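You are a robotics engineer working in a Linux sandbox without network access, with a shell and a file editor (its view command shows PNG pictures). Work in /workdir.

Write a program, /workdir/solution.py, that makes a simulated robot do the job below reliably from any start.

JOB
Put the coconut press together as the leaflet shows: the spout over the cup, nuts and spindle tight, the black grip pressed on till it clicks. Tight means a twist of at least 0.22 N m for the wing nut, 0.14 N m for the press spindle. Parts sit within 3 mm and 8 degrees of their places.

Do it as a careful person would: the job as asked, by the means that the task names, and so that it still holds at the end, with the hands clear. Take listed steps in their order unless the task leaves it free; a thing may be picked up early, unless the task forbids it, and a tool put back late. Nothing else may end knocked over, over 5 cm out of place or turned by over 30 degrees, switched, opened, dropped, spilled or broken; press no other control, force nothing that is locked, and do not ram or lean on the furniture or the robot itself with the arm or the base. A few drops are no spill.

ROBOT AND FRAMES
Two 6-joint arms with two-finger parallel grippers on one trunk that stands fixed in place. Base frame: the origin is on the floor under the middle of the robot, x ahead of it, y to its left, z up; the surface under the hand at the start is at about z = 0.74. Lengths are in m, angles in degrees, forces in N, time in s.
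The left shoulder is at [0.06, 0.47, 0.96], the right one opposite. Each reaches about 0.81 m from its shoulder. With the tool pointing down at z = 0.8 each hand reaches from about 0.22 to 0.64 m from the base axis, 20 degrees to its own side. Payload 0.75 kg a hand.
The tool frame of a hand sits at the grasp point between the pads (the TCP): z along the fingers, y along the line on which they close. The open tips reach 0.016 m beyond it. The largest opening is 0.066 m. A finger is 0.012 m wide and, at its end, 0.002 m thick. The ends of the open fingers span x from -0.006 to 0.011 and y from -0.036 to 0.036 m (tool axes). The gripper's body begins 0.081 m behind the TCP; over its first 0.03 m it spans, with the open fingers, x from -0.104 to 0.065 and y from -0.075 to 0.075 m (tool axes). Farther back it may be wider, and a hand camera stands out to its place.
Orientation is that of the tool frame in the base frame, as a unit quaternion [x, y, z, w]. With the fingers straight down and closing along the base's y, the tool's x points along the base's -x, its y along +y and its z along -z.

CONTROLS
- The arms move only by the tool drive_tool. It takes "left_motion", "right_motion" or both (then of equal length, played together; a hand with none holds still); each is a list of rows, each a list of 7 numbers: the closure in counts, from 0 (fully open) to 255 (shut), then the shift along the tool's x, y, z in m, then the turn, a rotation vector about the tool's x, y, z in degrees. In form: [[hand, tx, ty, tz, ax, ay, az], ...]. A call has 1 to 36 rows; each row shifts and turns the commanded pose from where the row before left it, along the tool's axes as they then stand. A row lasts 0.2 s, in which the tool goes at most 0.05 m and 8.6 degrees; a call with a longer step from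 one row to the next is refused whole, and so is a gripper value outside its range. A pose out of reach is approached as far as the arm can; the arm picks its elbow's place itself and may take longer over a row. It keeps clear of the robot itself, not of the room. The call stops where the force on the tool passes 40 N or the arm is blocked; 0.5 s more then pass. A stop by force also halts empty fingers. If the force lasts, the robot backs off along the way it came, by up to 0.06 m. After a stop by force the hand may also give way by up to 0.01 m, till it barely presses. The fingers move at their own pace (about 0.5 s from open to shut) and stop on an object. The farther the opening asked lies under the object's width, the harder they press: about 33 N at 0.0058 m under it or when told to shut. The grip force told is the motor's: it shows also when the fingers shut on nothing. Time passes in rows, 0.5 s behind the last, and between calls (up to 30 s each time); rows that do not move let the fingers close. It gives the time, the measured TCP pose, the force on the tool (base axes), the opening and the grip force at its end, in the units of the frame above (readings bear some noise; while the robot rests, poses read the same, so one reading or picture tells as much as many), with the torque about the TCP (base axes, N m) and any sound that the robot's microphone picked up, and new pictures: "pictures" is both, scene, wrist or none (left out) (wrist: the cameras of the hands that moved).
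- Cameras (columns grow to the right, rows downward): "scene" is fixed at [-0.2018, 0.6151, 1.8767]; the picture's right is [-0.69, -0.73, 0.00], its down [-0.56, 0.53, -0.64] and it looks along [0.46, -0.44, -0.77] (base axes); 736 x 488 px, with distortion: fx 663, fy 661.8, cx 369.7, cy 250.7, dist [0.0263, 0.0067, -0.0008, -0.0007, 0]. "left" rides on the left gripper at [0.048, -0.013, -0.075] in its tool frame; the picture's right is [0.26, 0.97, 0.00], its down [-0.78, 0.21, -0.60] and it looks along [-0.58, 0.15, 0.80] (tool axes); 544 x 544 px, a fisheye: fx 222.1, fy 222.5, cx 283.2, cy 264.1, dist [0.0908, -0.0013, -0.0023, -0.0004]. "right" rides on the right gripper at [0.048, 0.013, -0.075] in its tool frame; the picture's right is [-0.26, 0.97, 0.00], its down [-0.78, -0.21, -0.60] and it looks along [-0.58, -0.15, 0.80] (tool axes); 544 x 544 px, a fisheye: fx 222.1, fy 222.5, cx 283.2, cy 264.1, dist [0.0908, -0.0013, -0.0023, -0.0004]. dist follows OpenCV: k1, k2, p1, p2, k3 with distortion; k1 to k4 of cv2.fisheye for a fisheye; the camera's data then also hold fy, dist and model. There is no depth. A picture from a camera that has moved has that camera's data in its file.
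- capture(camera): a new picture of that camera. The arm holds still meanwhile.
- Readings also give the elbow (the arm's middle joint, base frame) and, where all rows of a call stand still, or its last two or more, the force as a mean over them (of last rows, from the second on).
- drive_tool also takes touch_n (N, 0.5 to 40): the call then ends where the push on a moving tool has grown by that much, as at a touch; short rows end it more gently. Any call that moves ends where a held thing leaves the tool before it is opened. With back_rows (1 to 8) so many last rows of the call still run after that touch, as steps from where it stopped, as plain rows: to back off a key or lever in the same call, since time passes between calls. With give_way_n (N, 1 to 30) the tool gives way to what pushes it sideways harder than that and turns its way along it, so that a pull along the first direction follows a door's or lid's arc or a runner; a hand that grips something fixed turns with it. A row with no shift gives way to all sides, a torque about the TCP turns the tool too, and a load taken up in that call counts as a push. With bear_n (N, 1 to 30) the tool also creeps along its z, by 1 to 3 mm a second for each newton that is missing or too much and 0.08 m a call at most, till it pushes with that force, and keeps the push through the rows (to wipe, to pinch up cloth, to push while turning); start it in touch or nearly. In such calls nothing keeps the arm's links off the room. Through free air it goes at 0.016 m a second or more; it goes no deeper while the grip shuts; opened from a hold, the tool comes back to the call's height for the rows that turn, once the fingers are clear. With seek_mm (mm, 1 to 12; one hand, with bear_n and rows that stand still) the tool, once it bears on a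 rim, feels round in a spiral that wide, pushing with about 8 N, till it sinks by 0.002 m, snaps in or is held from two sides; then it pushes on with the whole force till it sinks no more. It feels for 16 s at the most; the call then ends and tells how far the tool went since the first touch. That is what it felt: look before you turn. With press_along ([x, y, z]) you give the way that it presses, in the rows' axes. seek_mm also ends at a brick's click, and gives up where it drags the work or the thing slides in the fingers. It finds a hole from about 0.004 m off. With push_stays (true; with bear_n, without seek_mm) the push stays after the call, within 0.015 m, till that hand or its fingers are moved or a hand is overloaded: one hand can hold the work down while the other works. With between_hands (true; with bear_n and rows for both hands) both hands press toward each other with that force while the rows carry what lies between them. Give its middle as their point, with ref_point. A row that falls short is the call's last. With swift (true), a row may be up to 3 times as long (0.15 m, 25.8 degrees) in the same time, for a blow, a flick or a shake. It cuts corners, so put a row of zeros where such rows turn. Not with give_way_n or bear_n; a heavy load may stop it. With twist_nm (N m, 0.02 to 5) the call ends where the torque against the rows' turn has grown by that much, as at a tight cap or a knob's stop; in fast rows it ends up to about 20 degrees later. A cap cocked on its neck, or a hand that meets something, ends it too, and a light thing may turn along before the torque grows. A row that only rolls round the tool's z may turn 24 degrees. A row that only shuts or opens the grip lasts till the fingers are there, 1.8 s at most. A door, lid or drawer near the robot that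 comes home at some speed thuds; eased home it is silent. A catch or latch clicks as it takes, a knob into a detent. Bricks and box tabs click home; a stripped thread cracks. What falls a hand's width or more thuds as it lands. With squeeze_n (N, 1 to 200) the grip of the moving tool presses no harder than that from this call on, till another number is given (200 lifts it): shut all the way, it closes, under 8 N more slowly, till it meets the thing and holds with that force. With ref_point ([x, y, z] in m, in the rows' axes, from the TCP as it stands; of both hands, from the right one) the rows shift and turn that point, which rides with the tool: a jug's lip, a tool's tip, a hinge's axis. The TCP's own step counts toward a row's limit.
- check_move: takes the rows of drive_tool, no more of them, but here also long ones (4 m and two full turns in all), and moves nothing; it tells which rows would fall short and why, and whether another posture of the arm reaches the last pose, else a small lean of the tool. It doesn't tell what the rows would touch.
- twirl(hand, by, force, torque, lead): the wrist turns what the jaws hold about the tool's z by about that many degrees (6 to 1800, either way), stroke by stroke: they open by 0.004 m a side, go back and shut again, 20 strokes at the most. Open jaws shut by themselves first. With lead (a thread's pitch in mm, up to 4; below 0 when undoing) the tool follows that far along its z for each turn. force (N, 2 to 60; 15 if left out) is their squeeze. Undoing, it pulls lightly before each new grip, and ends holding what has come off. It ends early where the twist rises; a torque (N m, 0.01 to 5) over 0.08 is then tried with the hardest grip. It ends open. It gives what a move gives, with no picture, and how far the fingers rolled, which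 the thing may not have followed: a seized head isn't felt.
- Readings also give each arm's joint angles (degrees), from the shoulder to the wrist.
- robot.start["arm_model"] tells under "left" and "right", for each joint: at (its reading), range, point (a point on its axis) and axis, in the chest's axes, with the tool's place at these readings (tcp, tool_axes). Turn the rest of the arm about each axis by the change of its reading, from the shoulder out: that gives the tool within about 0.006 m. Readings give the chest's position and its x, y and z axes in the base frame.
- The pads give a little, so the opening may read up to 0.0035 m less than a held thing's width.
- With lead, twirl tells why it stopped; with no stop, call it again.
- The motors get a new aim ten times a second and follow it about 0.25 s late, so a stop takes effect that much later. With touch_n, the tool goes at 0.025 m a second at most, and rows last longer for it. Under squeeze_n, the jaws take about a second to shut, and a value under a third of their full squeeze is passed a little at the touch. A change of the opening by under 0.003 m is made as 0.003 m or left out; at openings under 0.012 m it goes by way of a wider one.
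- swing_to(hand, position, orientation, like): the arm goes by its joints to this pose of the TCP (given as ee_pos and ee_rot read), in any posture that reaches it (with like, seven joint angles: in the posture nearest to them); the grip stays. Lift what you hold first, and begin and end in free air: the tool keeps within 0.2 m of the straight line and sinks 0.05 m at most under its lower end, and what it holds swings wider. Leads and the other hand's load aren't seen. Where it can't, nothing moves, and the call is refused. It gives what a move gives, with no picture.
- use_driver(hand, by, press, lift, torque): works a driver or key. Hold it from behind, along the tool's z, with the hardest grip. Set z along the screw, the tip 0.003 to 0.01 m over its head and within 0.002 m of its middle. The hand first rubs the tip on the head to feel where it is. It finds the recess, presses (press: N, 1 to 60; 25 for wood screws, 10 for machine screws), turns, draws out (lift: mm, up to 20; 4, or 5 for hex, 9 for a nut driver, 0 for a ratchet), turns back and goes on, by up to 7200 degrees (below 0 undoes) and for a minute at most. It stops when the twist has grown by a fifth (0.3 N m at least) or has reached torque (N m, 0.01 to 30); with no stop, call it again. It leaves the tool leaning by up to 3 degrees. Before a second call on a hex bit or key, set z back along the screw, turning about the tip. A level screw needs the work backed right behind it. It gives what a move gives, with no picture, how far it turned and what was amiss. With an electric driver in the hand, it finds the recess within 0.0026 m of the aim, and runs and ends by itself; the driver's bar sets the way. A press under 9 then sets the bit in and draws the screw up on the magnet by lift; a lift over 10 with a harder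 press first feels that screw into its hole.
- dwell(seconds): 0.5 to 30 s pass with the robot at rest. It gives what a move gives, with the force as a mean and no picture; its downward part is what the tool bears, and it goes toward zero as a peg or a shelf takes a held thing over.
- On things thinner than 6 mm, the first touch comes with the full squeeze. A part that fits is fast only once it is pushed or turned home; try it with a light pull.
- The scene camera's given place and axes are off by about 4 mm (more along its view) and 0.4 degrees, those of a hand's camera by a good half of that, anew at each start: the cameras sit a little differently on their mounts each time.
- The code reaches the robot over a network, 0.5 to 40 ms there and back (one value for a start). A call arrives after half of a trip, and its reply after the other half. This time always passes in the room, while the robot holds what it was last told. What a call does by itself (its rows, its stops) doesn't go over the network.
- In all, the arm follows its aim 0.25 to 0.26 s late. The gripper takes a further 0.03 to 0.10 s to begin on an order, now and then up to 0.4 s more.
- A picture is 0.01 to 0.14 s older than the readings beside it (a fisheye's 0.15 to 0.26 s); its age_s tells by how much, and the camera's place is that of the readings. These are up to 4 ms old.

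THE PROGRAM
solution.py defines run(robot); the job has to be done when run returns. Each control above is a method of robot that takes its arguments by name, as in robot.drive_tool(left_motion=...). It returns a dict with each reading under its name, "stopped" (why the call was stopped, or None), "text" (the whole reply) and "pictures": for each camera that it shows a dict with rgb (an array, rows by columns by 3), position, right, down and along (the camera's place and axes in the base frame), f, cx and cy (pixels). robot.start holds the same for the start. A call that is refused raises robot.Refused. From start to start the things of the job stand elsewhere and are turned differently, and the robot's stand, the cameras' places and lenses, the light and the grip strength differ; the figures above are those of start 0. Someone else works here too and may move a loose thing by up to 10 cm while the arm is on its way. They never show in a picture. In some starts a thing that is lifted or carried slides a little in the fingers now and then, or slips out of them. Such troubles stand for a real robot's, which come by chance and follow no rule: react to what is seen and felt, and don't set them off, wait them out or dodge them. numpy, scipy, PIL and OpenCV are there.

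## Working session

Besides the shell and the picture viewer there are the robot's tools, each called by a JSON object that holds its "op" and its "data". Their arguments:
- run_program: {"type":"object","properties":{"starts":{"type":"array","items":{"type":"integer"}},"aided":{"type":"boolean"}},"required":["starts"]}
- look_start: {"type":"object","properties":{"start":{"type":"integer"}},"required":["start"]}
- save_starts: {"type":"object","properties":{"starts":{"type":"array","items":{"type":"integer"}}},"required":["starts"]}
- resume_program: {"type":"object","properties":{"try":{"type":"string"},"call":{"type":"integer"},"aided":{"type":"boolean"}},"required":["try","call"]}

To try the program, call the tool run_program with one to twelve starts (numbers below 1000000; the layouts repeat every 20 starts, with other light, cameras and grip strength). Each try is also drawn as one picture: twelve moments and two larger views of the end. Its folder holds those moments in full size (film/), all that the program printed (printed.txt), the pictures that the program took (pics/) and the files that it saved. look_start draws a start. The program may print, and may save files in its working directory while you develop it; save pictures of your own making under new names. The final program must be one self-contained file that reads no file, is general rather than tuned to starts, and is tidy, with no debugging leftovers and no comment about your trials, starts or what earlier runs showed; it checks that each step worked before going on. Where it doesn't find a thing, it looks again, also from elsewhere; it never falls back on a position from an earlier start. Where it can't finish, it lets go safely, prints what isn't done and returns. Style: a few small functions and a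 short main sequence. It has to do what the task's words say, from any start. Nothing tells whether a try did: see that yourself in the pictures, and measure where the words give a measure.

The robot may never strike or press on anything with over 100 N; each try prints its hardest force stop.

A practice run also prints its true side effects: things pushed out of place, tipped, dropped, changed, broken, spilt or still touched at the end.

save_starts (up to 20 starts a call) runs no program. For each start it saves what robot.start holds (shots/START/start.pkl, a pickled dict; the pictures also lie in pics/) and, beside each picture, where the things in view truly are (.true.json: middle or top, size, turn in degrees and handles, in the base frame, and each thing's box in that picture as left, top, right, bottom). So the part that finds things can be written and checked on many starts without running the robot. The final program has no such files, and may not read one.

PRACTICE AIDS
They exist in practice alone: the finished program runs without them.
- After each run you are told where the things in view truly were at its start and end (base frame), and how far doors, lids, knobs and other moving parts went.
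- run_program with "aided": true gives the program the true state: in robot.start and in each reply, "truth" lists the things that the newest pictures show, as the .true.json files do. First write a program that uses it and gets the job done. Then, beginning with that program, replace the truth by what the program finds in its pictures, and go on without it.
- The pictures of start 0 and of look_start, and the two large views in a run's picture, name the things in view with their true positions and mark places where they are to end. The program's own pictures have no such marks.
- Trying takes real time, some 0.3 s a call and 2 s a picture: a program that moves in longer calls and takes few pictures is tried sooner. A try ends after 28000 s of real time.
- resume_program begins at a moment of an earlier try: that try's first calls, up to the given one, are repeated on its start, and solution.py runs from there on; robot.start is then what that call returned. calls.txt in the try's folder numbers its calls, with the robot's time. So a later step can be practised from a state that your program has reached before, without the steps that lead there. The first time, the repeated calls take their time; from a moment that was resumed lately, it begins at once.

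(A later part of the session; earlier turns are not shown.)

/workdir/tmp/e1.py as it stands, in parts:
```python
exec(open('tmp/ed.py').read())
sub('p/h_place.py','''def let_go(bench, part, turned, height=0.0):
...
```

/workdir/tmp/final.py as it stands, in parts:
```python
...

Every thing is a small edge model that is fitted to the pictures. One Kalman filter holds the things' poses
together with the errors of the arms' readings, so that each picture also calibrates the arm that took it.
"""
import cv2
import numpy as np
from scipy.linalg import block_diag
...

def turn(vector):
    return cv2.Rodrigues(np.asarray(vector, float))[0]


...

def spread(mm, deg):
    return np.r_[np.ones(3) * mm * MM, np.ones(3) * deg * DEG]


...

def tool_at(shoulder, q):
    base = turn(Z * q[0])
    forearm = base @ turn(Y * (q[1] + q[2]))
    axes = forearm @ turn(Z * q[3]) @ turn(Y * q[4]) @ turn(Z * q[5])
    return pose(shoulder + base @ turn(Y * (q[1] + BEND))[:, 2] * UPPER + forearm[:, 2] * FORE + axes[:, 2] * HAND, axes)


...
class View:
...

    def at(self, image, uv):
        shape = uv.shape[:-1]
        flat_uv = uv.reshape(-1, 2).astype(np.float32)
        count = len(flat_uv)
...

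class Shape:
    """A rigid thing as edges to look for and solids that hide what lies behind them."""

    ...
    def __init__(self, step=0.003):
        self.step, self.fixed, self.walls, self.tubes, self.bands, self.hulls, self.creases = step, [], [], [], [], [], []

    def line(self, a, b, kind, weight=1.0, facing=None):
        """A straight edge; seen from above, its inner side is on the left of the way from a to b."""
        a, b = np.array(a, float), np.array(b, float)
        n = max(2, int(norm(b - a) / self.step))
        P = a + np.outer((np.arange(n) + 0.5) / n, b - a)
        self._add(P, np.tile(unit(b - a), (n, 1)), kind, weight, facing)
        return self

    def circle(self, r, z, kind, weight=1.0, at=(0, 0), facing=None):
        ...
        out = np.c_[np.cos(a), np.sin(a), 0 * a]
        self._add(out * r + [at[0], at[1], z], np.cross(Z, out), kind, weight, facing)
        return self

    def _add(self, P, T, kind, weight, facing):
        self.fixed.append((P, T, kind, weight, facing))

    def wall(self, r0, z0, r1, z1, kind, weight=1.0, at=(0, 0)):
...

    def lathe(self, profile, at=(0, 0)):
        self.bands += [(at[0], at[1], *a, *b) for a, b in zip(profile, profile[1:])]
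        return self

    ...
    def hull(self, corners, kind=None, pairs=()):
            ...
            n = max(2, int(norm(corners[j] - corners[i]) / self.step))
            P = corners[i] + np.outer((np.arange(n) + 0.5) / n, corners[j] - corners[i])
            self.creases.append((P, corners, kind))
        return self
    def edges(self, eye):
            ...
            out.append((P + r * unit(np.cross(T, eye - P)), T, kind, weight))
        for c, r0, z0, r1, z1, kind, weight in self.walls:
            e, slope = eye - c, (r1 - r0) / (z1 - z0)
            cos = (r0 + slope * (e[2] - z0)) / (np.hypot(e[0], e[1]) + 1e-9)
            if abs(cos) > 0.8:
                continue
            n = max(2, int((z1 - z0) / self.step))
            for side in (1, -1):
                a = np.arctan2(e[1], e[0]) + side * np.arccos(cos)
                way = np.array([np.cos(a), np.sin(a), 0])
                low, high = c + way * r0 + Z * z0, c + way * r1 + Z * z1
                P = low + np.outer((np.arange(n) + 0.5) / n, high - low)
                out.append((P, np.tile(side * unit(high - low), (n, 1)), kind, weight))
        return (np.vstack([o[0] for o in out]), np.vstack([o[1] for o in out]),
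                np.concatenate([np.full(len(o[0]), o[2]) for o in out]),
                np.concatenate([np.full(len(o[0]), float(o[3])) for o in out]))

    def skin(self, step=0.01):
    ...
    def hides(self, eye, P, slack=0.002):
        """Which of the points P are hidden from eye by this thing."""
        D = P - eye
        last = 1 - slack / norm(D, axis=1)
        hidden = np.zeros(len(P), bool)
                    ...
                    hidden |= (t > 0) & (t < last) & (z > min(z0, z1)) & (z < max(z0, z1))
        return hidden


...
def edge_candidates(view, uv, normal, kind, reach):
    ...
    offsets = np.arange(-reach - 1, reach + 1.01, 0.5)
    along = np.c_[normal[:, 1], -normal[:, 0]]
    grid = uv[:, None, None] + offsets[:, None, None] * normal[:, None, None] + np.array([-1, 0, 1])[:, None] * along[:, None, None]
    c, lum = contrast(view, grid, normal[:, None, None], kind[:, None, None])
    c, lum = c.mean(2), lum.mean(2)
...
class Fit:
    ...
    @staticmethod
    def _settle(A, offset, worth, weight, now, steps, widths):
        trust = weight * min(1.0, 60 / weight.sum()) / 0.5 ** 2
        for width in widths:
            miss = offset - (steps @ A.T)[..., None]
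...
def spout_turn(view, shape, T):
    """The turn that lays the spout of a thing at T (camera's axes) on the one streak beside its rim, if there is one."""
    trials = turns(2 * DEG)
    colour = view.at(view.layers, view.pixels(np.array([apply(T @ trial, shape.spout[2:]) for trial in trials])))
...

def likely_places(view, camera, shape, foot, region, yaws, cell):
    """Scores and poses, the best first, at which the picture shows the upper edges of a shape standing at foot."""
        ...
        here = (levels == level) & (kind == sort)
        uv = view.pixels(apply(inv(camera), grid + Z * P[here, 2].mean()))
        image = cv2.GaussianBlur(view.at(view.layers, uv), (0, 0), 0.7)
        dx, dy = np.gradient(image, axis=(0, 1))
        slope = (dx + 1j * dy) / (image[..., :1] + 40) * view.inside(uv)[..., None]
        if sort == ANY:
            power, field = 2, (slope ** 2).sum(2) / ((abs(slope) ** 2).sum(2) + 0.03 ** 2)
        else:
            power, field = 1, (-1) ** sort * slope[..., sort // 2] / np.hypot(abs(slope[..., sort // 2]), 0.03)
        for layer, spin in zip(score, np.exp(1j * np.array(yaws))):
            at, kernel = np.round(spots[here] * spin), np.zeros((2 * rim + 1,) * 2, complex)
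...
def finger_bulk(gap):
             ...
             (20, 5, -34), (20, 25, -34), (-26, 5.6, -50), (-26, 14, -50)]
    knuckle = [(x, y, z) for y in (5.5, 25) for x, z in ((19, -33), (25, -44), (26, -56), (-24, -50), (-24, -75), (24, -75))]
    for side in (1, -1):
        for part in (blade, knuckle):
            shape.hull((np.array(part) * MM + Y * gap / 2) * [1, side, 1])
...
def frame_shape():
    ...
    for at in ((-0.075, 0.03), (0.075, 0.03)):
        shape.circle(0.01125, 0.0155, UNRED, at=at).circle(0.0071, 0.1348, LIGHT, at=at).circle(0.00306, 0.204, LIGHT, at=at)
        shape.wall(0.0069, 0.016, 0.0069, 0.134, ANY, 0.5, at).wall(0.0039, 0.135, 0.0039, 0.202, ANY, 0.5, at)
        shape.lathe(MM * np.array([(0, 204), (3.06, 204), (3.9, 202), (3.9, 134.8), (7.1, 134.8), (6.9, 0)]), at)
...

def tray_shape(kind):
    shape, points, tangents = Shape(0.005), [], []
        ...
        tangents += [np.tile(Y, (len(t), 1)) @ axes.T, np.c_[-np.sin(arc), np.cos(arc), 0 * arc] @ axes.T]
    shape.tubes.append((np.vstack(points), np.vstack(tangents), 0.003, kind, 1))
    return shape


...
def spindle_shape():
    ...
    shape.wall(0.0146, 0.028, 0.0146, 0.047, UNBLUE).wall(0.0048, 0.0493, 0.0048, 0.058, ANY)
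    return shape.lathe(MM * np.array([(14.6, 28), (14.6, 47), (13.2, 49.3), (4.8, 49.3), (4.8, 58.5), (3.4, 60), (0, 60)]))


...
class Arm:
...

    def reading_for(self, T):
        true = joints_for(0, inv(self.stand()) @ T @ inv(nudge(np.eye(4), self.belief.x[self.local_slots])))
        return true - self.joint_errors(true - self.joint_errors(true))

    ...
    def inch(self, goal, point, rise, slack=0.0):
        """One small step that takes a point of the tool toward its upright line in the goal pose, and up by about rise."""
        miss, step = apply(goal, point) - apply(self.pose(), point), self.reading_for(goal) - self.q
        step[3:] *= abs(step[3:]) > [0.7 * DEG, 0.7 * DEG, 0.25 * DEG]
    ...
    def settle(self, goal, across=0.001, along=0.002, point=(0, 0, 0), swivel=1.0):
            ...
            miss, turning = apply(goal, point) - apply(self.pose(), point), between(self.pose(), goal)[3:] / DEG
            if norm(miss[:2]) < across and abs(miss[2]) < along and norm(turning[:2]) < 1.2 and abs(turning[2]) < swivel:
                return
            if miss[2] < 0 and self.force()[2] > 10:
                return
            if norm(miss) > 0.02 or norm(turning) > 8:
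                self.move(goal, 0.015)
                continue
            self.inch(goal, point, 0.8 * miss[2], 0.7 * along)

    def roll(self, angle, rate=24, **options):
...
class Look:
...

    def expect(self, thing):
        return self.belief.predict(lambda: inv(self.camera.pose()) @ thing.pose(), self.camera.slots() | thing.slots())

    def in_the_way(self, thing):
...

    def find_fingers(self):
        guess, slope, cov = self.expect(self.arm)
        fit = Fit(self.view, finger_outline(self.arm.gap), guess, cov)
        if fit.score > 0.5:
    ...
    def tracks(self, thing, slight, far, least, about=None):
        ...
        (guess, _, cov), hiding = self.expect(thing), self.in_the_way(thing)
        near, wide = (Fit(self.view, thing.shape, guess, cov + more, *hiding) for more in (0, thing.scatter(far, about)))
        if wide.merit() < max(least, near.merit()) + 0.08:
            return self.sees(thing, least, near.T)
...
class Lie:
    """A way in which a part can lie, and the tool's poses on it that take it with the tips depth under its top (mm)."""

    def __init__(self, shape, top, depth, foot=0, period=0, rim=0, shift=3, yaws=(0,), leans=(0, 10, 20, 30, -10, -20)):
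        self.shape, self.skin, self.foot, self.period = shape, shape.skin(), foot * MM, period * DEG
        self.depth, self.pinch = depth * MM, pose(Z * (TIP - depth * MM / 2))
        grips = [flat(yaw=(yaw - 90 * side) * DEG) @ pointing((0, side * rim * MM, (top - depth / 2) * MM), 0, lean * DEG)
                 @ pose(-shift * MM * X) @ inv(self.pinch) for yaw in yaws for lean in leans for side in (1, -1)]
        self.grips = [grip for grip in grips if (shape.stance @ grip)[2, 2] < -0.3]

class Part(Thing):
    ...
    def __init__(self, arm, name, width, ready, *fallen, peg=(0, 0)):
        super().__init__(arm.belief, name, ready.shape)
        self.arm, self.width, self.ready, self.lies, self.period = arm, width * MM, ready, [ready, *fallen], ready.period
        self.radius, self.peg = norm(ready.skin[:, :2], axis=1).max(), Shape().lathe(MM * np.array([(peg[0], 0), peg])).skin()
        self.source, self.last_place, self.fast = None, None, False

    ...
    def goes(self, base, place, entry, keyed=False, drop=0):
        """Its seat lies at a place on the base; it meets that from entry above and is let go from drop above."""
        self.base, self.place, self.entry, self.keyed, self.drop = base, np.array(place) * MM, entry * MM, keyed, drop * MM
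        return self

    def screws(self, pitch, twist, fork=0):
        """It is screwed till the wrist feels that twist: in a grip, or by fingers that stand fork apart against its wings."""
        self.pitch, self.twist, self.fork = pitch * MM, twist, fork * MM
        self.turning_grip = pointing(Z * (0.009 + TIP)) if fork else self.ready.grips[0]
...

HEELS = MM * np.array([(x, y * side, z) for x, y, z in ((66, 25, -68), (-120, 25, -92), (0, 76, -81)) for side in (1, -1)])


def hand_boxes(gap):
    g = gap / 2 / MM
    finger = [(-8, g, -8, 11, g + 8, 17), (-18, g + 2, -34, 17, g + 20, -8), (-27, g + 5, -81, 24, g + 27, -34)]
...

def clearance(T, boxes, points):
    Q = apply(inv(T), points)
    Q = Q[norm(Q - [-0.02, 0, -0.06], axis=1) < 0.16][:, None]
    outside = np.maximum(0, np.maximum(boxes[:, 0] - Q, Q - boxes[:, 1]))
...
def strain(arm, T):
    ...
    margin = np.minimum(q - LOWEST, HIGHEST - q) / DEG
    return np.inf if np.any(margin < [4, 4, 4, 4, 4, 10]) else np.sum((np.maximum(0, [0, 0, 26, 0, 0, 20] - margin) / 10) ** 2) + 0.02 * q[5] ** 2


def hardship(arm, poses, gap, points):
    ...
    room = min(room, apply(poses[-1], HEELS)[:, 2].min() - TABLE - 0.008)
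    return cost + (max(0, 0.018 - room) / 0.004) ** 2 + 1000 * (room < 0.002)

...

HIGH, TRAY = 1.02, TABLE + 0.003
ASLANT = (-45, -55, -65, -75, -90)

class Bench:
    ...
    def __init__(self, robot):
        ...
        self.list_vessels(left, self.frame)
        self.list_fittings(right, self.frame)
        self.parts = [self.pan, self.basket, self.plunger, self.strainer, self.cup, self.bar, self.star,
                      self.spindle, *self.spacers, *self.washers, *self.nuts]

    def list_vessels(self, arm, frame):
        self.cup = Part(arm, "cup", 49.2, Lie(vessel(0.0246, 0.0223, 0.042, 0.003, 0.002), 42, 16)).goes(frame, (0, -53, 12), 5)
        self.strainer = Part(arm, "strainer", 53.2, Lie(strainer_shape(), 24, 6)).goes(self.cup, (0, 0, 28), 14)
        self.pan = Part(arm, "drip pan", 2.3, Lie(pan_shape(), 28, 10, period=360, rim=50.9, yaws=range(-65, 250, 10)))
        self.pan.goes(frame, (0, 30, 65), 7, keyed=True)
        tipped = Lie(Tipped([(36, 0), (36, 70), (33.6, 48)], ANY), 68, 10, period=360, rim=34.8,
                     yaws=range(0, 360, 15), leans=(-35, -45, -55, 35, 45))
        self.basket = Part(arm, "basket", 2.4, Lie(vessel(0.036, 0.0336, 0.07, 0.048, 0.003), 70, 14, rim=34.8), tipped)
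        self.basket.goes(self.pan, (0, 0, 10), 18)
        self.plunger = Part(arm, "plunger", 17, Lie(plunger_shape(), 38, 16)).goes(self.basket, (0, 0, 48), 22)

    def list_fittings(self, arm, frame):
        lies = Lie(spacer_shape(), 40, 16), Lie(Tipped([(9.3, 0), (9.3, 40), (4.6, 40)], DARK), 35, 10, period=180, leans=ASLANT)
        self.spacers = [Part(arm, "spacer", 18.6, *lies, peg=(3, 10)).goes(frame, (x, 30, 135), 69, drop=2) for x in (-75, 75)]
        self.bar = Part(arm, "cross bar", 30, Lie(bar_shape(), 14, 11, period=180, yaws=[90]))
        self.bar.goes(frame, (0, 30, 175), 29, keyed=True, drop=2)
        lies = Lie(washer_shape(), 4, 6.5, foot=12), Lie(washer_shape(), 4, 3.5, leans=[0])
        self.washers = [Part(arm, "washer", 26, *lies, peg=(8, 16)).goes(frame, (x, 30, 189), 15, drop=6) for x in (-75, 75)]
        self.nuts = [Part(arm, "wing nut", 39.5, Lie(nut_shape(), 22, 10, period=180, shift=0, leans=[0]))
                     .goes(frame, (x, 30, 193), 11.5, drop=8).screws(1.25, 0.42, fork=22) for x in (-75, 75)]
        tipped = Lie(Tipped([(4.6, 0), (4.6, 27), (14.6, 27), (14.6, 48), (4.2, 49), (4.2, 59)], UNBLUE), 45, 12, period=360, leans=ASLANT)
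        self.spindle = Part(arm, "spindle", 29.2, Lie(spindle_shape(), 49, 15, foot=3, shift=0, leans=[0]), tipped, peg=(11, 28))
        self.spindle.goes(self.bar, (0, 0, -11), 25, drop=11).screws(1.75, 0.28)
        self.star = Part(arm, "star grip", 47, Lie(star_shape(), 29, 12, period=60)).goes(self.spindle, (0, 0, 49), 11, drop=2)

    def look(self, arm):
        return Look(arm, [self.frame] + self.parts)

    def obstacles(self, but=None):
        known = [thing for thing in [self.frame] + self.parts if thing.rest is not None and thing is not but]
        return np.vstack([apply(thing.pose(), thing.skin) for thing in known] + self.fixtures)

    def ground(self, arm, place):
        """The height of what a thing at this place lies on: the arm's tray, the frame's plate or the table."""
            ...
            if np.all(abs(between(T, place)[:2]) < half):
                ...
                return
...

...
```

```bash
cd /workdir && cat > tmp/e2.py <<'E'
exec(open('tmp/ed.py').read())
A,B,C,D,E_,F,G,H,I,Y_=('p/%s.py'%n for n in 'a_geometry b_vision c_shapes d_world e_plan f_bench g_frame h_place i_screw y_main'.split())
sub(A,'''Every thing is a small edge model that is fitted to the pictures. One Kalman filter holds the things' poses
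together with the errors of the arms' readings, so that each picture also calibrates the arm that took it.
''','''Every thing is a small edge model that is fitted to the pictures. One Kalman filter holds the things' poses
together with the errors of the arms' readings, so that each picture also calibrates the arm that took it.
The frame is drawn within reach of both arms; then the parts go on in the leaflet's order (see run, at the end).
Poses are 4 x 4 matrices in the base frame, in metres and radians.
''')
sub(A,'''def turn(vector):
''','''def turn(vector):
    """The matrix of a rotation vector."""
''')
sub(A,'''def spread(mm, deg):
''','''def spread(mm, deg):
    """Six numbers: a length for the three shifts and an angle for the three turns."""
''')
sub(A,'''def tool_at(shoulder, q):
''','''def tool_at(shoulder, q):
    """The tool's pose at the six joint angles q."""
''')
sub(A,'''    return pose(shoulder + base @ turn(Y * (q[1] + BEND))[:, 2] * UPPER + forearm[:, 2] * FORE + axes[:, 2] * HAND, axes)
''','''    elbow = shoulder + base @ turn(Y * (q[1] + BEND))[:, 2] * UPPER
    return pose(elbow + forearm[:, 2] * FORE + axes[:, 2] * HAND, axes)
''')

sub(B,'''        self.step, self.fixed, self.walls, self.tubes, self.bands, self.hulls, self.creases = step, [], [], [], [], [], []
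''','''        self.step = step
        self.fixed, self.creases, self.tubes, self.walls = [], [], [], []
        self.bands, self.hulls = [], []
''')
sub(B,'''        self._add(P, np.tile(unit(b - a), (n, 1)), kind, weight, facing)
''','''        self.fixed.append((P, np.tile(unit(b - a), (n, 1)), kind, weight, facing))
''')
sub(B,'''facing=None):
        n = max(16,''','''facing=None):
        """A level circle; with facing, only its side toward the camera (1) or away from it (-1) counts."""
        n = max(16,''')
sub(B,'''        self._add(out * r + [at[0], at[1], z], np.cross(Z, out), kind, weight, facing)
        return self

    def _add(self, P, T, kind, weight, facing):
        self.fixed.append((P, T, kind, weight, facing))
''','''        self.fixed.append((out * r + [at[0], at[1], z], np.cross(Z, out), kind, weight, facing))
        return self
''')
sub(B,'''    def lathe(self, profile, at=(0, 0)):
''','''    def lathe(self, profile, at=(0, 0)):
        """A round solid, given by radii and heights."""
''')
sub(B,'''        for c, r0, z0, r1, z1, kind, weight in self.walls:
            e, slope = eye - c, (r1 - r0) / (z1 - z0)
            cos = (r0 + slope * (e[2] - z0)) / (np.hypot(e[0], e[1]) + 1e-9)
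            if abs(cos) > 0.8:
                continue
            n = max(2, int((z1 - z0) / self.step))
            for side in (1, -1):
                a = np.arctan2(e[1], e[0]) + side * np.arccos(cos)
                way = np.array([np.cos(a), np.sin(a), 0])
                low, high = c + way * r0 + Z * z0, c + way * r1 + Z * z1
                P = low + np.outer((np.arange(n) + 0.5) / n, high - low)
                out.append((P, np.tile(side * unit(high - low), (n, 1)), kind, weight))
        return (np.vstack([o[0] for o in out]), np.vstack([o[1] for o in out]),
                np.concatenate([np.full(len(o[0]), o[2]) for o in out]),
                np.concatenate([np.full(len(o[0]), float(o[3])) for o in out]))
''','''        for wall in self.walls:
            out += self._outlines(eye, *wall)
        points, tangents, kinds, weights = zip(*out)
        counts = [len(P) for P in points]
        return np.vstack(points), np.vstack(tangents), np.repeat(kinds, counts), np.repeat(np.float64(weights), counts)

    def _outlines(self, eye, centre, r0, z0, r1, z1, kind, weight):
        e, slope = eye - centre, (r1 - r0) / (z1 - z0)
        cos = (r0 + slope * (e[2] - z0)) / (np.hypot(e[0], e[1]) + 1e-9)
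        n = max(2, int((z1 - z0) / self.step))
        for side in (1, -1) if abs(cos) <= 0.8 else ():
            a = np.arctan2(e[1], e[0]) + side * np.arccos(cos)
            way = np.array([np.cos(a), np.sin(a), 0])
            low, high = centre + way * r0 + Z * z0, centre + way * r1 + Z * z1
            yield along_line(low, high, n), np.tile(side * unit(high - low), (n, 1)), kind, weight
''')
sub(B,'''        P = a + np.outer((np.arange(n) + 0.5) / n, b - a)
        self.fixed.append((P, np.tile''','''        self.fixed.append((along_line(a, b, n), np.tile''')
sub(B,'''            P = corners[i] + np.outer((np.arange(n) + 0.5) / n, corners[j] - corners[i])
            self.creases.append((P, corners, kind))''','''            self.creases.append((along_line(corners[i], corners[j], n), corners, kind))''')
sub(B,'''class Shape:
''','''def along_line(a, b, count):
    return a + np.outer((np.arange(count) + 0.5) / count, b - a)


def hull_hides(eye, rays, last, faces):
    """Which rays from eye enter a convex solid before the share last of their length."""
    rate = rays @ faces[:, :3].T
    t = -(faces[:, :3] @ eye + faces[:, 3] + 5e-5) / rate
    enter, leave = np.where(rate < 0, t, -np.inf).max(1), np.where(rate >= 0, t, np.inf).min(1)
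    return (enter < leave) & (enter < last) & (leave > 0)


def band_hides(eye, rays, last, x, y, r0, z0, r1, z1):
    """Which rays from eye cross a flat or conical ring before the share last of their length."""
    e, (dx, dy, dz) = eye - [x, y, 0], rays.T
    if z0 == z1:
        t = (z0 - e[2]) / dz
        r = np.hypot(e[0] + t * dx, e[1] + t * dy)
        return (t > 0) & (t < last) & (r >= min(r0, r1)) & (r < max(r0, r1) - 1e-5)
    slope = (r1 - r0) / (z1 - z0)
    r = r0 - 2e-5 + slope * (e[2] - z0)
    a, b = dx ** 2 + dy ** 2 - (slope * dz) ** 2, rays[:, :2] @ e[:2] - r * slope * dz
    t = (np.outer([-1, 1], np.sqrt(b * b - a * (e[:2] @ e[:2] - r * r))) - b) / a
    z = e[2] + t * dz
    return np.any((t > 0) & (t < last) & (z > min(z0, z1)) & (z < max(z0, z1)), 0)


class Shape:
''')
s=open(B).read(); i=s.index('        D = P - eye\n'); j=s.index('        return hidden\n')
open(B,'w').write(s[:i]+'''        rays, hidden = P - eye, np.zeros(len(P), bool)
        last = 1 - slack / norm(rays, axis=1)
        with np.errstate(divide="ignore", invalid="ignore"):
            for faces in self.hulls:
                hidden |= hull_hides(eye, rays, last, faces)
            for band in self.bands:
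                hidden |= band_hides(eye, rays, last, *band)
'''+s[j:])
sub(B,'''    along = np.c_[normal[:, 1], -normal[:, 0]]
    grid = uv[:, None, None] + offsets[:, None, None] * normal[:, None, None] + np.array([-1, 0, 1])[:, None] * along[:, None, None]
''','''    sideways = np.array([-1, 0, 1])[:, None] * np.c_[normal[:, 1], -normal[:, 0]][:, None, None]
    grid = uv[:, None, None] + offsets[:, None, None] * normal[:, None, None] + sideways
''')
sub(B,'''    """The turn that lays the spout of a thing at T (camera's axes) on the one streak beside its rim, if there is one."""
''','''    """The turn that lays the spout of a thing at T (camera's axes) on the one streak beside its rim, or None."""
''')
sub(B,'''    def _settle(A, offset, worth, weight, now, steps, widths):
''','''    def _settle(A, offset, worth, weight, now, steps, widths):
        """Refines these steps by ever stricter least squares; gives the best, how its edges match and hold it."""
''')
sub(B,'''    def at(self, image, uv):
''','''    def at(self, image, uv):
        """The image's values at these pixels."""
''')
sub(B,'''def likely_places(''','''def edge_field(view, uv, kind):
    """The edges of a kind over a grid of pixels as complex numbers, and the power of their direction in them."""
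    image = cv2.GaussianBlur(view.at(view.layers, uv), (0, 0), 0.7)
    dx, dy = np.gradient(image, axis=(0, 1))
    slope = (dx + 1j * dy) / (image[..., :1] + 40) * view.inside(uv)[..., None]
    if kind == ANY:
        return (slope ** 2).sum(2) / ((abs(slope) ** 2).sum(2) + 0.03 ** 2), 2
    return (-1) ** kind * slope[..., kind // 2] / np.hypot(abs(slope[..., kind // 2]), 0.03), 1


def likely_places(''')
sub(B,'''        uv = view.pixels(apply(inv(camera), grid + Z * P[here, 2].mean()))
        image = cv2.GaussianBlur(view.at(view.layers, uv), (0, 0), 0.7)
        dx, dy = np.gradient(image, axis=(0, 1))
        slope = (dx + 1j * dy) / (image[..., :1] + 40) * view.inside(uv)[..., None]
        if sort == ANY:
            power, field = 2, (slope ** 2).sum(2) / ((abs(slope) ** 2).sum(2) + 0.03 ** 2)
        else:
            power, field = 1, (-1) ** sort * slope[..., sort // 2] / np.hypot(abs(slope[..., sort // 2]), 0.03)
''','''        field, power = edge_field(view, view.pixels(apply(inv(camera), grid + Z * P[here, 2].mean())), sort)
''')

sub(C,'''    knuckle = [(x, y, z) for y in (5.5, 25) for x, z in ((19, -33), (25, -44), (26, -56), (-24, -50), (-24, -75), (24, -75))]
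''','''    knuckle = [(x, y, z) for y in (5.5, 25)
               for x, z in ((19, -33), (25, -44), (26, -56), (-24, -50), (-24, -75), (24, -75))]
''')
sub(C,'''        shape.circle(0.01125, 0.0155, UNRED, at=at).circle(0.0071, 0.1348, LIGHT, at=at).circle(0.00306, 0.204, LIGHT, at=at)
''','''        for radius, z, kind in ((0.01125, 0.0155, UNRED), (0.0071, 0.1348, LIGHT), (0.00306, 0.204, LIGHT)):
            shape.circle(radius, z, kind, at=at)
''')
sub(C,'''    return shape.lathe(MM * np.array([(14.6, 28), (14.6, 47), (13.2, 49.3), (4.8, 49.3), (4.8, 58.5), (3.4, 60), (0, 60)]))
''','''    profile = [(14.6, 28), (14.6, 47), (13.2, 49.3), (4.8, 49.3), (4.8, 58.5), (3.4, 60), (0, 60)]
    return shape.lathe(MM * np.array(profile))
''')
sub(C,'''def tray_shape(kind):''','''def tray_shape():''')
sub(C,'''np.vstack(tangents), 0.003, kind, 1))
    return shape
''','''np.vstack(tangents), 0.003, ANY, 1))
    return shape


def tray_rim(place):
    return apply(place, tray_shape().tubes[0][0])
''')
sub(F,'''tray_shape(ANY), TABLE''','''tray_shape(), TABLE''')
sub(F,'''apply(place, tray_shape(ANY).tubes[0][0])''','''tray_rim(place)''')
sub(G,'''(apply(bench.trays[arm], tray_shape(ANY).tubes[0][0]) for arm in (bench.left, bench.right))''','''tray_rim(bench.trays[bench.left]), tray_rim(bench.trays[bench.right])''')

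sub(D,'''        """One small step that takes a point of the tool toward its upright line in the goal pose, and up by about rise."""
''','''        """One small step that takes a point of the tool toward its upright line in the goal pose, and up by rise."""
''')
sub(D,'''            if norm(miss[:2]) < across and abs(miss[2]) < along and norm(turning[:2]) < 1.2 and abs(turning[2]) < swivel:
                return
            if miss[2] < 0 and self.force()[2] > 10:
                return
            if norm(miss) > 0.02 or norm(turning) > 8:
                self.move(goal, 0.015)
                continue
            self.inch(goal, point, 0.8 * miss[2], 0.7 * along)
''','''            placed = norm(miss[:2]) < across and abs(miss[2]) < along
            aligned = norm(turning[:2]) < 1.2 and abs(turning[2]) < swivel
            resting = miss[2] < 0 and self.force()[2] > 10
            if placed and aligned or resting:
                return
            if norm(miss) > 0.02 or norm(turning) > 8:
                self.move(goal, 0.015)
            else:
                self.inch(goal, point, 0.8 * miss[2], 0.7 * along)
''')
sub(D,'''        near, wide = (Fit(self.view, thing.shape, guess, cov + more, *hiding) for more in (0, thing.scatter(far, about)))
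''','''        near = Fit(self.view, thing.shape, guess, cov, *hiding)
        wide = Fit(self.view, thing.shape, guess, cov + thing.scatter(far, about), *hiding)
''')
sub(D,'''    def reading_for(self, T):
''','''    def reading_for(self, T):
        """The joint readings at which the true tool has this pose."""
''')
sub(D,'''    def expect(self, thing):
''','''    def expect(self, thing):
        """The thing's pose in the camera's axes, as the belief predicts it."""
''')
sub(D,'''    def find_fingers(self):
''','''    def find_fingers(self):
        """Learns from the fingers' outline how the camera sits on the hand."""
''')

sub(E_,'''    """A way in which a part can lie, and the tool's poses on it that take it with the tips depth under its top (mm)."""

    def __init__(self, shape, top, depth, foot=0, period=0, rim=0, shift=3, yaws=(0,), leans=(0, 10, 20, 30, -10, -20)):
''','''    """A way in which a part can lie, and the tool's poses that take it then (mm and degrees).

    The tips reach depth under its top, round its middle or over a wall that is rim from there. It lies foot over
    the ground and looks the same after a turn by period (0 if it is round).
    """

    def __init__(self, shape, top, depth, foot=0, period=0, rim=0, shift=3, yaws=(0,), leans=(0, 10, 20, 30, -10, -20)):
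''')
sub(E_,'''        grips = [flat(yaw=(yaw - 90 * side) * DEG) @ pointing((0, side * rim * MM, (top - depth / 2) * MM), 0, lean * DEG)
                 @ pose(-shift * MM * X) @ inv(self.pinch) for yaw in yaws for lean in leans for side in (1, -1)]
''','''        height = (top - depth / 2) * MM
        grips = [flat(yaw=(yaw - 90 * side) * DEG) @ pointing((0, side * rim * MM, height), 0, lean * DEG)
                 @ pose(-shift * MM * X) @ inv(self.pinch) for yaw in yaws for lean in leans for side in (1, -1)]
''')
sub(E_,'''        self.arm, self.width, self.ready, self.lies, self.period = arm, width * MM, ready, [ready, *fallen], ready.period
        self.radius, self.peg = norm(ready.skin[:, :2], axis=1).max(), Shape().lathe(MM * np.array([(peg[0], 0), peg])).skin()
''','''        self.arm, self.width, self.ready, self.lies = arm, width * MM, ready, [ready, *fallen]
        self.period, self.radius = ready.period, norm(ready.skin[:, :2], axis=1).max()
        self.peg = Shape().lathe(MM * np.array([(peg[0], 0), peg])).skin()
''')
sub(E_,'''        self.base, self.place, self.entry, self.keyed, self.drop = base, np.array(place) * MM, entry * MM, keyed, drop * MM
''','''        self.base, self.place, self.keyed = base, np.array(place) * MM, keyed
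        self.entry, self.drop = entry * MM, drop * MM
''')
sub(E_,'''        """It is screwed till the wrist feels that twist: in a grip, or by fingers that stand fork apart against its wings."""
''','''        """It is screwed till the wrist feels that twist: in a grip, or by fingers fork apart against its wings."""
''')
sub(E_,'''HEELS = MM * np.array([(x, y * side, z) for x, y, z in ((66, 25, -68), (-120, 25, -92), (0, 76, -81)) for side in (1, -1)])


def hand_boxes(gap):
''','''HEELS = MM * np.array([(66, 25, -68), (66, -25, -68), (-120, 25, -92), (-120, -25, -92), (0, 76, -81), (0, -76, -81)])


def hand_boxes(gap):
    """The fingers, the gripper's body and its cameras as boxes in the tool's axes."""
''')
sub(E_,'''def clearance(T, boxes, points):
''','''def clearance(T, boxes, points):
    """How far the hand at this pose keeps from the nearest of the points."""
''')
sub(E_,'''    return np.inf if np.any(margin < [4, 4, 4, 4, 4, 10]) else np.sum((np.maximum(0, [0, 0, 26, 0, 0, 20] - margin) / 10) ** 2) + 0.02 * q[5] ** 2
''','''    if np.any(margin < [4, 4, 4, 4, 4, 10]):
        return np.inf
    return np.sum((np.maximum(0, [0, 0, 26, 0, 0, 20] - margin) / 10) ** 2) + 0.02 * q[5] ** 2
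''')
sub(E_,'''+ 1000 * (room < 0.002)''','''+ HOPELESS * (room < 0.002)''')
sub(E_,'''HEELS = ''','''HOPELESS = 1000
HEELS = ''')
sub(G,'''cost(hold) > 1000''','''cost(hold) > HOPELESS''')
sub(H,'''        least = 1000
''','''        least, inside = HOPELESS, part.width + 0.01
''')
sub(H,'''if least == 1000:''','''if least == HOPELESS:''')
sub(H,'''seat @ T @ grip), part.width + 0.01, points)
            for opening, narrowness in ((part.width + 0.024, 0), (part.width + 0.01, 8)):''','''seat @ T @ grip), narrow, points)
            for opening, narrowness in ((wide, 0), (narrow, 8)):''')
sub(H,'''        least, inside = HOPELESS, part.width + 0.01
''','''        least, wide, narrow = HOPELESS, part.width + 0.024, part.width + 0.01
''')

s=open(F).read(); i=s.index('    def list_vessels'); j=s.index('    def look(self, arm)')
open(F,'w').write(s[:i]+'''    def list_vessels(self, arm, frame):
        cup, basket = vessel(0.0246, 0.0223, 0.042, 0.003, 0.002), vessel(0.036, 0.0336, 0.07, 0.048, 0.003)
        tipped_basket = Lie(Tipped([(36, 0), (36, 70), (33.6, 48)], ANY), 68, 10, period=360, rim=34.8,
                            yaws=range(0, 360, 15), leans=(-35, -45, -55, 35, 45))
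        self.cup = Part(arm, "cup", 49.2, Lie(cup, 42, 16)).goes(frame, (0, -53, 12), 5)
        self.strainer = Part(arm, "strainer", 53.2, Lie(strainer_shape(), 24, 6)).goes(self.cup, (0, 0, 28), 14)
        self.pan = Part(arm, "drip pan", 2.3, Lie(pan_shape(), 28, 10, period=360, rim=50.9, yaws=range(-65, 250, 10)))
        self.pan.goes(frame, (0, 30, 65), 7, keyed=True)
        self.basket = Part(arm, "basket", 2.4, Lie(basket, 70, 14, rim=34.8), tipped_basket)
        self.basket.goes(self.pan, (0, 0, 10), 18)
        self.plunger = Part(arm, "plunger", 17, Lie(plunger_shape(), 38, 16)).goes(self.basket, (0, 0, 48), 22)

    def list_post_fittings(self, arm, frame):
        tipped = Lie(Tipped([(9.3, 0), (9.3, 40), (4.6, 40)], DARK), 35, 10, period=180, leans=ASLANT)
        self.spacers = [Part(arm, "spacer", 18.6, Lie(spacer_shape(), 40, 16), tipped, peg=(3, 10))
                        .goes(frame, (x, 30, 135), 69, drop=2) for x in (-75, 75)]
        self.bar = Part(arm, "cross bar", 30, Lie(bar_shape(), 14, 11, period=180, yaws=[90]))
        self.bar.goes(frame, (0, 30, 175), 29, keyed=True, drop=2)
        on_peg, off_peg = Lie(washer_shape(), 4, 6.5, foot=12), Lie(washer_shape(), 4, 3.5, leans=[0])
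        self.washers = [Part(arm, "washer", 26, on_peg, off_peg, peg=(8, 16))
                        .goes(frame, (x, 30, 189), 15, drop=6) for x in (-75, 75)]
        self.nuts = [Part(arm, "wing nut", 39.5, Lie(nut_shape(), 22, 10, period=180, shift=0, leans=[0]))
                     .goes(frame, (x, 30, 193), 11.5, drop=8).screws(1.25, 0.42, fork=22) for x in (-75, 75)]

    def list_spindle_and_grip(self, arm):
        profile = [(4.6, 0), (4.6, 27), (14.6, 27), (14.6, 48), (4.2, 49), (4.2, 59)]
        in_socket = Lie(spindle_shape(), 49, 15, foot=3, shift=0, leans=[0])
        tipped = Lie(Tipped(profile, UNBLUE), 45, 12, period=360, leans=ASLANT)
        self.spindle = Part(arm, "spindle", 29.2, in_socket, tipped, peg=(11, 28))
        self.spindle.goes(self.bar, (0, 0, -11), 25, drop=11).screws(1.75, 0.28)
        self.star = Part(arm, "star grip", 47, Lie(star_shape(), 29, 12, period=60))
        self.star.goes(self.spindle, (0, 0, 49), 11, drop=2)

'''+s[j:])
sub(F,'''        self.list_fittings(right, self.frame)
''','''        self.list_post_fittings(right, self.frame)
        self.list_spindle_and_grip(right)
''')
sub(F,'''    def obstacles(self, but=None):
        known = [thing for thing in [self.frame] + self.parts if thing.rest is not None and thing is not but]
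        return np.vstack([apply(thing.pose(), thing.skin) for thing in known] + self.fixtures)
''','''    def known(self):
        return [thing for thing in [self.frame] + self.parts if thing.rest is not None]

    def obstacles(self, but=None):
        """Points on all that a hand has to keep clear of."""
        skins = [apply(thing.pose(), thing.skin) for thing in self.known() if thing is not but]
        return np.vstack(skins + self.fixtures)
''')
sub(F,'''        known = [thing for thing in [self.frame] + self.parts if thing.rest is not None]
        return all(norm(apply(thing.pose(), thing.skin)[:, :2] - place[:2, 3], axis=1).min() > 0.009 for thing in known)
''','''        taken = np.vstack([apply(thing.pose(), thing.skin) for thing in self.known()])
        return norm(taken[:, :2] - place[:2, 3], axis=1).min() > 0.009
''')
sub(F,'''        for T, half, height in ((self.trays[arm], (0.132, 0.167), TRAY), (self.frame.pose(), (0.1, 0.09), TABLE + 0.009)):
''','''        for T, half, height in ((self.trays[arm], (0.132, 0.167), TRAY), (self.frame.pose(), (0.1, 0.09), PLATE)):
''')
sub(F,'''HIGH, TRAY = 1.02, TABLE + 0.003
''','''HIGH, TRAY, PLATE = 1.02, TABLE + 0.003, TABLE + 0.009
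''')
sub(F,'''        for swivel, shift in ((0, 0), (50, 0.05), (-50, -0.05), (90, 0)):
''','''        region = [(middle[0] - 0.17, middle[0] + 0.17), (middle[1] - 0.2, middle[1] + 0.2)]
        yaws = np.radians(np.arange(0, 360, 6))
        for swivel, shift in ((0, 0), (50, 0.05), (-50, -0.05), (90, 0)):
''')
sub(F,'''            region = [(middle[0] - 0.17, middle[0] + 0.17), (middle[1] - 0.2, middle[1] + 0.2)]
            fit = look.search(self.frame, self.frame.shape, TABLE, region, np.radians(np.arange(0, 360, 6)), 0.004, 8)[0]
''','''            fit = look.search(self.frame, self.frame.shape, TABLE, region, yaws, 0.004, 8)[0]
''')
sub(F,'''        for middle, swivel, reach in ((tray, 0, 0.16), (lost, 45, 0.2), (tray - (0.05, 0), -45, 0.26), (tray + (0.07, 0), 90, 0.26)):
''','''        views = (tray, 0, 0.16), (lost, 45, 0.2), (tray - (0.05, 0), -45, 0.26), (tray + (0.07, 0), 90, 0.26)
        for middle, swivel, reach in views:
''')
sub(F,'''        """The worth, lie and pose of all that may be the part; fallen is what a lie other than the ready one counts."""
''','''        """The worth, lie and pose of all that may be the part; fallen is what a lie other than the ready one counts."""
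''')
sub(F,'''            for fit in look.search(part, lie.shape, ground + lie.foot, region, np.arange(0, lie.period or step, step), 0.0015, 6):
''','''            yaws = np.arange(0, lie.period or step, step)
            for fit in look.search(part, lie.shape, ground + lie.foot, region, yaws, 0.0015, 6):
''')
sub(F,'''sorted(self.sightings(look, part, ground, region, fallen), key=lambda sighting: -sighting[0]):''','''sorted(self.sightings(look, part, ground, region, fallen), key=lambda seen: -seen[0]):''')

sub(G,'''    x, y, yaws = np.meshgrid(np.arange(0.32, 0.4, 0.005), np.arange(*strip[:2], 0.003), np.radians(np.arange(150, 186, 3)))
    costs = awkwardness(bench, x + 1j * y, yaws) + crowding(strip, x + 1j * y, yaws)
    if awkwardness(bench, place, yaw) < 1.5 * costs.min() + leeway:
        return None
    best = np.argmin(costs + abs(wrapped(yaws - yaw)))
''','''    least, goal, goal_yaw = best_stand(bench, strip, yaw)
    if awkwardness(bench, place, yaw) < 1.5 * least + leeway:
        return None
''')
sub(G,'''abs(place - (x + 1j * y).flat[best]), 0.15 * wrapped(yaw - yaws.flat[best]))''','''abs(place - goal), 0.15 * wrapped(yaw - goal_yaw))''')
sub(G,'''def next_pull(''','''def best_stand(bench, strip, yaw):
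    """The least cost at which the frame can stand on the strip, and a good place and yaw near this yaw."""
    xs, ys = np.arange(0.32, 0.4, 0.005), np.arange(*strip[:2], 0.003)
    x, y, yaws = np.meshgrid(xs, ys, np.radians(np.arange(150, 186, 3)))
    places = x + 1j * y
    costs = awkwardness(bench, places, yaws) + crowding(strip, places, yaws)
    best = np.argmin(costs + abs(wrapped(yaws - yaw)))
    return costs.min(), places.flat[best], yaws.flat[best]


def next_pull(''')
sub(G,'''        return hardship(arm, [raised(first, 0.105), first], 0.04, others) + strain(arm, last) + strain(arm, raised(last, 0.105)) - 3 * along
''','''        taking = hardship(arm, [raised(first, 0.105), first], 0.04, others)
        return taking + strain(arm, last) + strain(arm, raised(last, 0.105)) - 3 * along
''')
sub(G,'''    """The tool's poses along a pull, with the post held in the way that is easiest for the right arm."""
''','''    """The right hand's easiest hold on the post, in the frame's axes, and the frame's poses along the pull."""
''')
sub(G,'''    slack, start, begun = arm.aim - arm.q, frame.pose(), arm.pose()
    if arm.gap > 0.005:
        path = [start @ inv(frames[0]) @ T @ inv(start) @ begun for T in frames]
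        arm.preload(slack + arm.spring(arm.q, 9 * unit(path[1][:3, 3] - path[0][:3, 3])))
        for _ in range(15):
            nearest = int(np.argmin([norm(T[:3, 3] - arm.pose()[:3, 3]) for T in path]))
            report(bench, arm, "  at %d/%d" % (nearest, len(path)), path[nearest])  # debug
            if nearest >= len(path) - 3 or arm.glide(path[min(nearest + 8, len(path) - 1)], 0.015):
                break
        arm.preload(slack)
''','''    start, begun = frame.pose(), arm.pose()
    if arm.gap > 0.005:
        haul(arm, [start @ inv(frames[0]) @ T @ inv(start) @ begun for T in frames])
''')
sub(G,'''def pull_frame(''','''def haul(arm, path):
    """Leads the loaded hand along a path, a little at a time, and eases off at its end or at a stop."""
    slack = arm.aim - arm.q
    arm.preload(slack + arm.spring(arm.q, 9 * unit(path[1][:3, 3] - path[0][:3, 3])))
    for _ in range(15):
        nearest = int(np.argmin([norm(T[:3, 3] - arm.pose()[:3, 3]) for T in path]))
        if nearest >= len(path) - 3 or arm.glide(path[min(nearest + 8, len(path) - 1)], 0.015):
            break
    arm.preload(slack)


def pull_frame(''')

sub(H,'''    if not (holds(part) and look.tracks(part, spread(0.8, 1.5) * slide, spread(5, 12) * slide, least, part.ready.pinch)):
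''','''    slight, far = spread(0.8, 1.5) * slide, spread(5, 12) * slide
    if not (holds(part) and look.tracks(part, slight, far, least, part.ready.pinch)):
''')
sub(H,'''    arm.settle(tool_for(bench, part, turned, part.entry + 0.003), 0.0006, 0.0015, part.local()[:3, 3], 0.35 if part.keyed else 2)
''','''    goal = tool_for(bench, part, turned, part.entry + 0.003)
    arm.settle(goal, 0.0006, 0.0015, part.local()[:3, 3], 0.35 if part.keyed else 2)
''')
sub(H,'''        arm.inch(tool_for(bench, part, turned, height + left), part.local()[:3, 3], 0 if pushing else -min(left, 0.0025))
''','''        step = 0 if pushing else min(left, 0.0025)
        arm.inch(tool_for(bench, part, turned, height + left), part.local()[:3, 3], -step)
''')
sub(H,'''    off, askew = off_seat(bench, part), part.keyed and abs(wrapped(yaw_of(part.local()), part.period)) > 6 * DEG
''','''    off, askew = off_seat(bench, part), part.keyed and abs(wrapped(yaw_of(part.local()), part.period)) > 6 * DEG
    upright = tilt_of(part.pose()) < max(6 * DEG, 0.003 / part.radius)
''')
sub(H,'''    return not askew and norm(off[:2]) < 0.003 and off[2] < 0.003 and tilt_of(part.pose()) < max(6 * DEG, 0.003 / part.radius)
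''','''    return upright and not askew and norm(off[:2]) < 0.003 and off[2] < 0.003
''')
sub(H,'''        arm.move(raised(arm.pose(), max(0.02, part.entry + 0.015 - off_seat(bench, part)[2]) * (arm.pose()[2, 3] < HIGH)), 0.01)
''','''        if arm.pose()[2, 3] < HIGH:
            arm.move(raised(arm.pose(), max(0.02, part.entry + 0.015 - off_seat(bench, part)[2])), 0.01)
''')
sub(Y_,'''        except Trouble as trouble:
            print(f"The {arm''','''        except (Trouble, bench.left.robot.Refused) as trouble:
            print(f"The {arm''')
sub(Y_,'''(Trouble, bench.left.robot.Refused)''','''(Trouble, arm.robot.Refused)''')
sub(Y_,'''    steps = [(set_up_frame, "frame"), (load_press, "cup, strainer, drip pan, basket, plunger"),
             (mount_bar, "spacers, cross bar, washers"), (tighten_nuts, "wing nuts"), (mount_spindle, "spindle, star grip")]
''','''    steps = [(set_up_frame, "frame"),
             (load_press, "cup, strainer, drip pan, basket, plunger"),
             (mount_bar, "spacers, cross bar, washers"),
             (tighten_nuts, "wing nuts"),
             (mount_spindle, "spindle, star grip")]
''')
E
python3 tmp/e2.py && python3 build.py out=tmp/final.py && python3 tmp/lint.py tmp/final.py && awk 'length>120{print FILENAME":"FNR": "$0}' tmp/final.py; (ulimit -v 3300000; for r in 74 76; do timeout 280 python3 replay.py tmp/final.py 040_start$r; done)
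```

```text
1812 lines
unused var likely_places layer
unused var likely_places layer
unused name BLUE
over120 0 over130 0 max 120
['            print(f"Starting over: {trouble}")', '            print(f"The {arm.side} hand is not parked: {trouble}")', '        print("The press is put together.")', '        print(f"Stopped: {trouble}. Not finished: {\'; \'.join(name for _, name in steps)}.")']
Starting over: the left hand was stopped: stopped in row 8 (left hand): the held thing left the tool; the commanded pose is now the measured one
The press is put together.
040_start74 same for 894 of 894 calls; worst 0
Starting over: the plunger is no longer where it was
The press is put together.
040_start76 same for 1062 of 1062 calls; worst 0
```

```bash
cd /workdir && python3 build.py debug
```

```text
1991 lines
```

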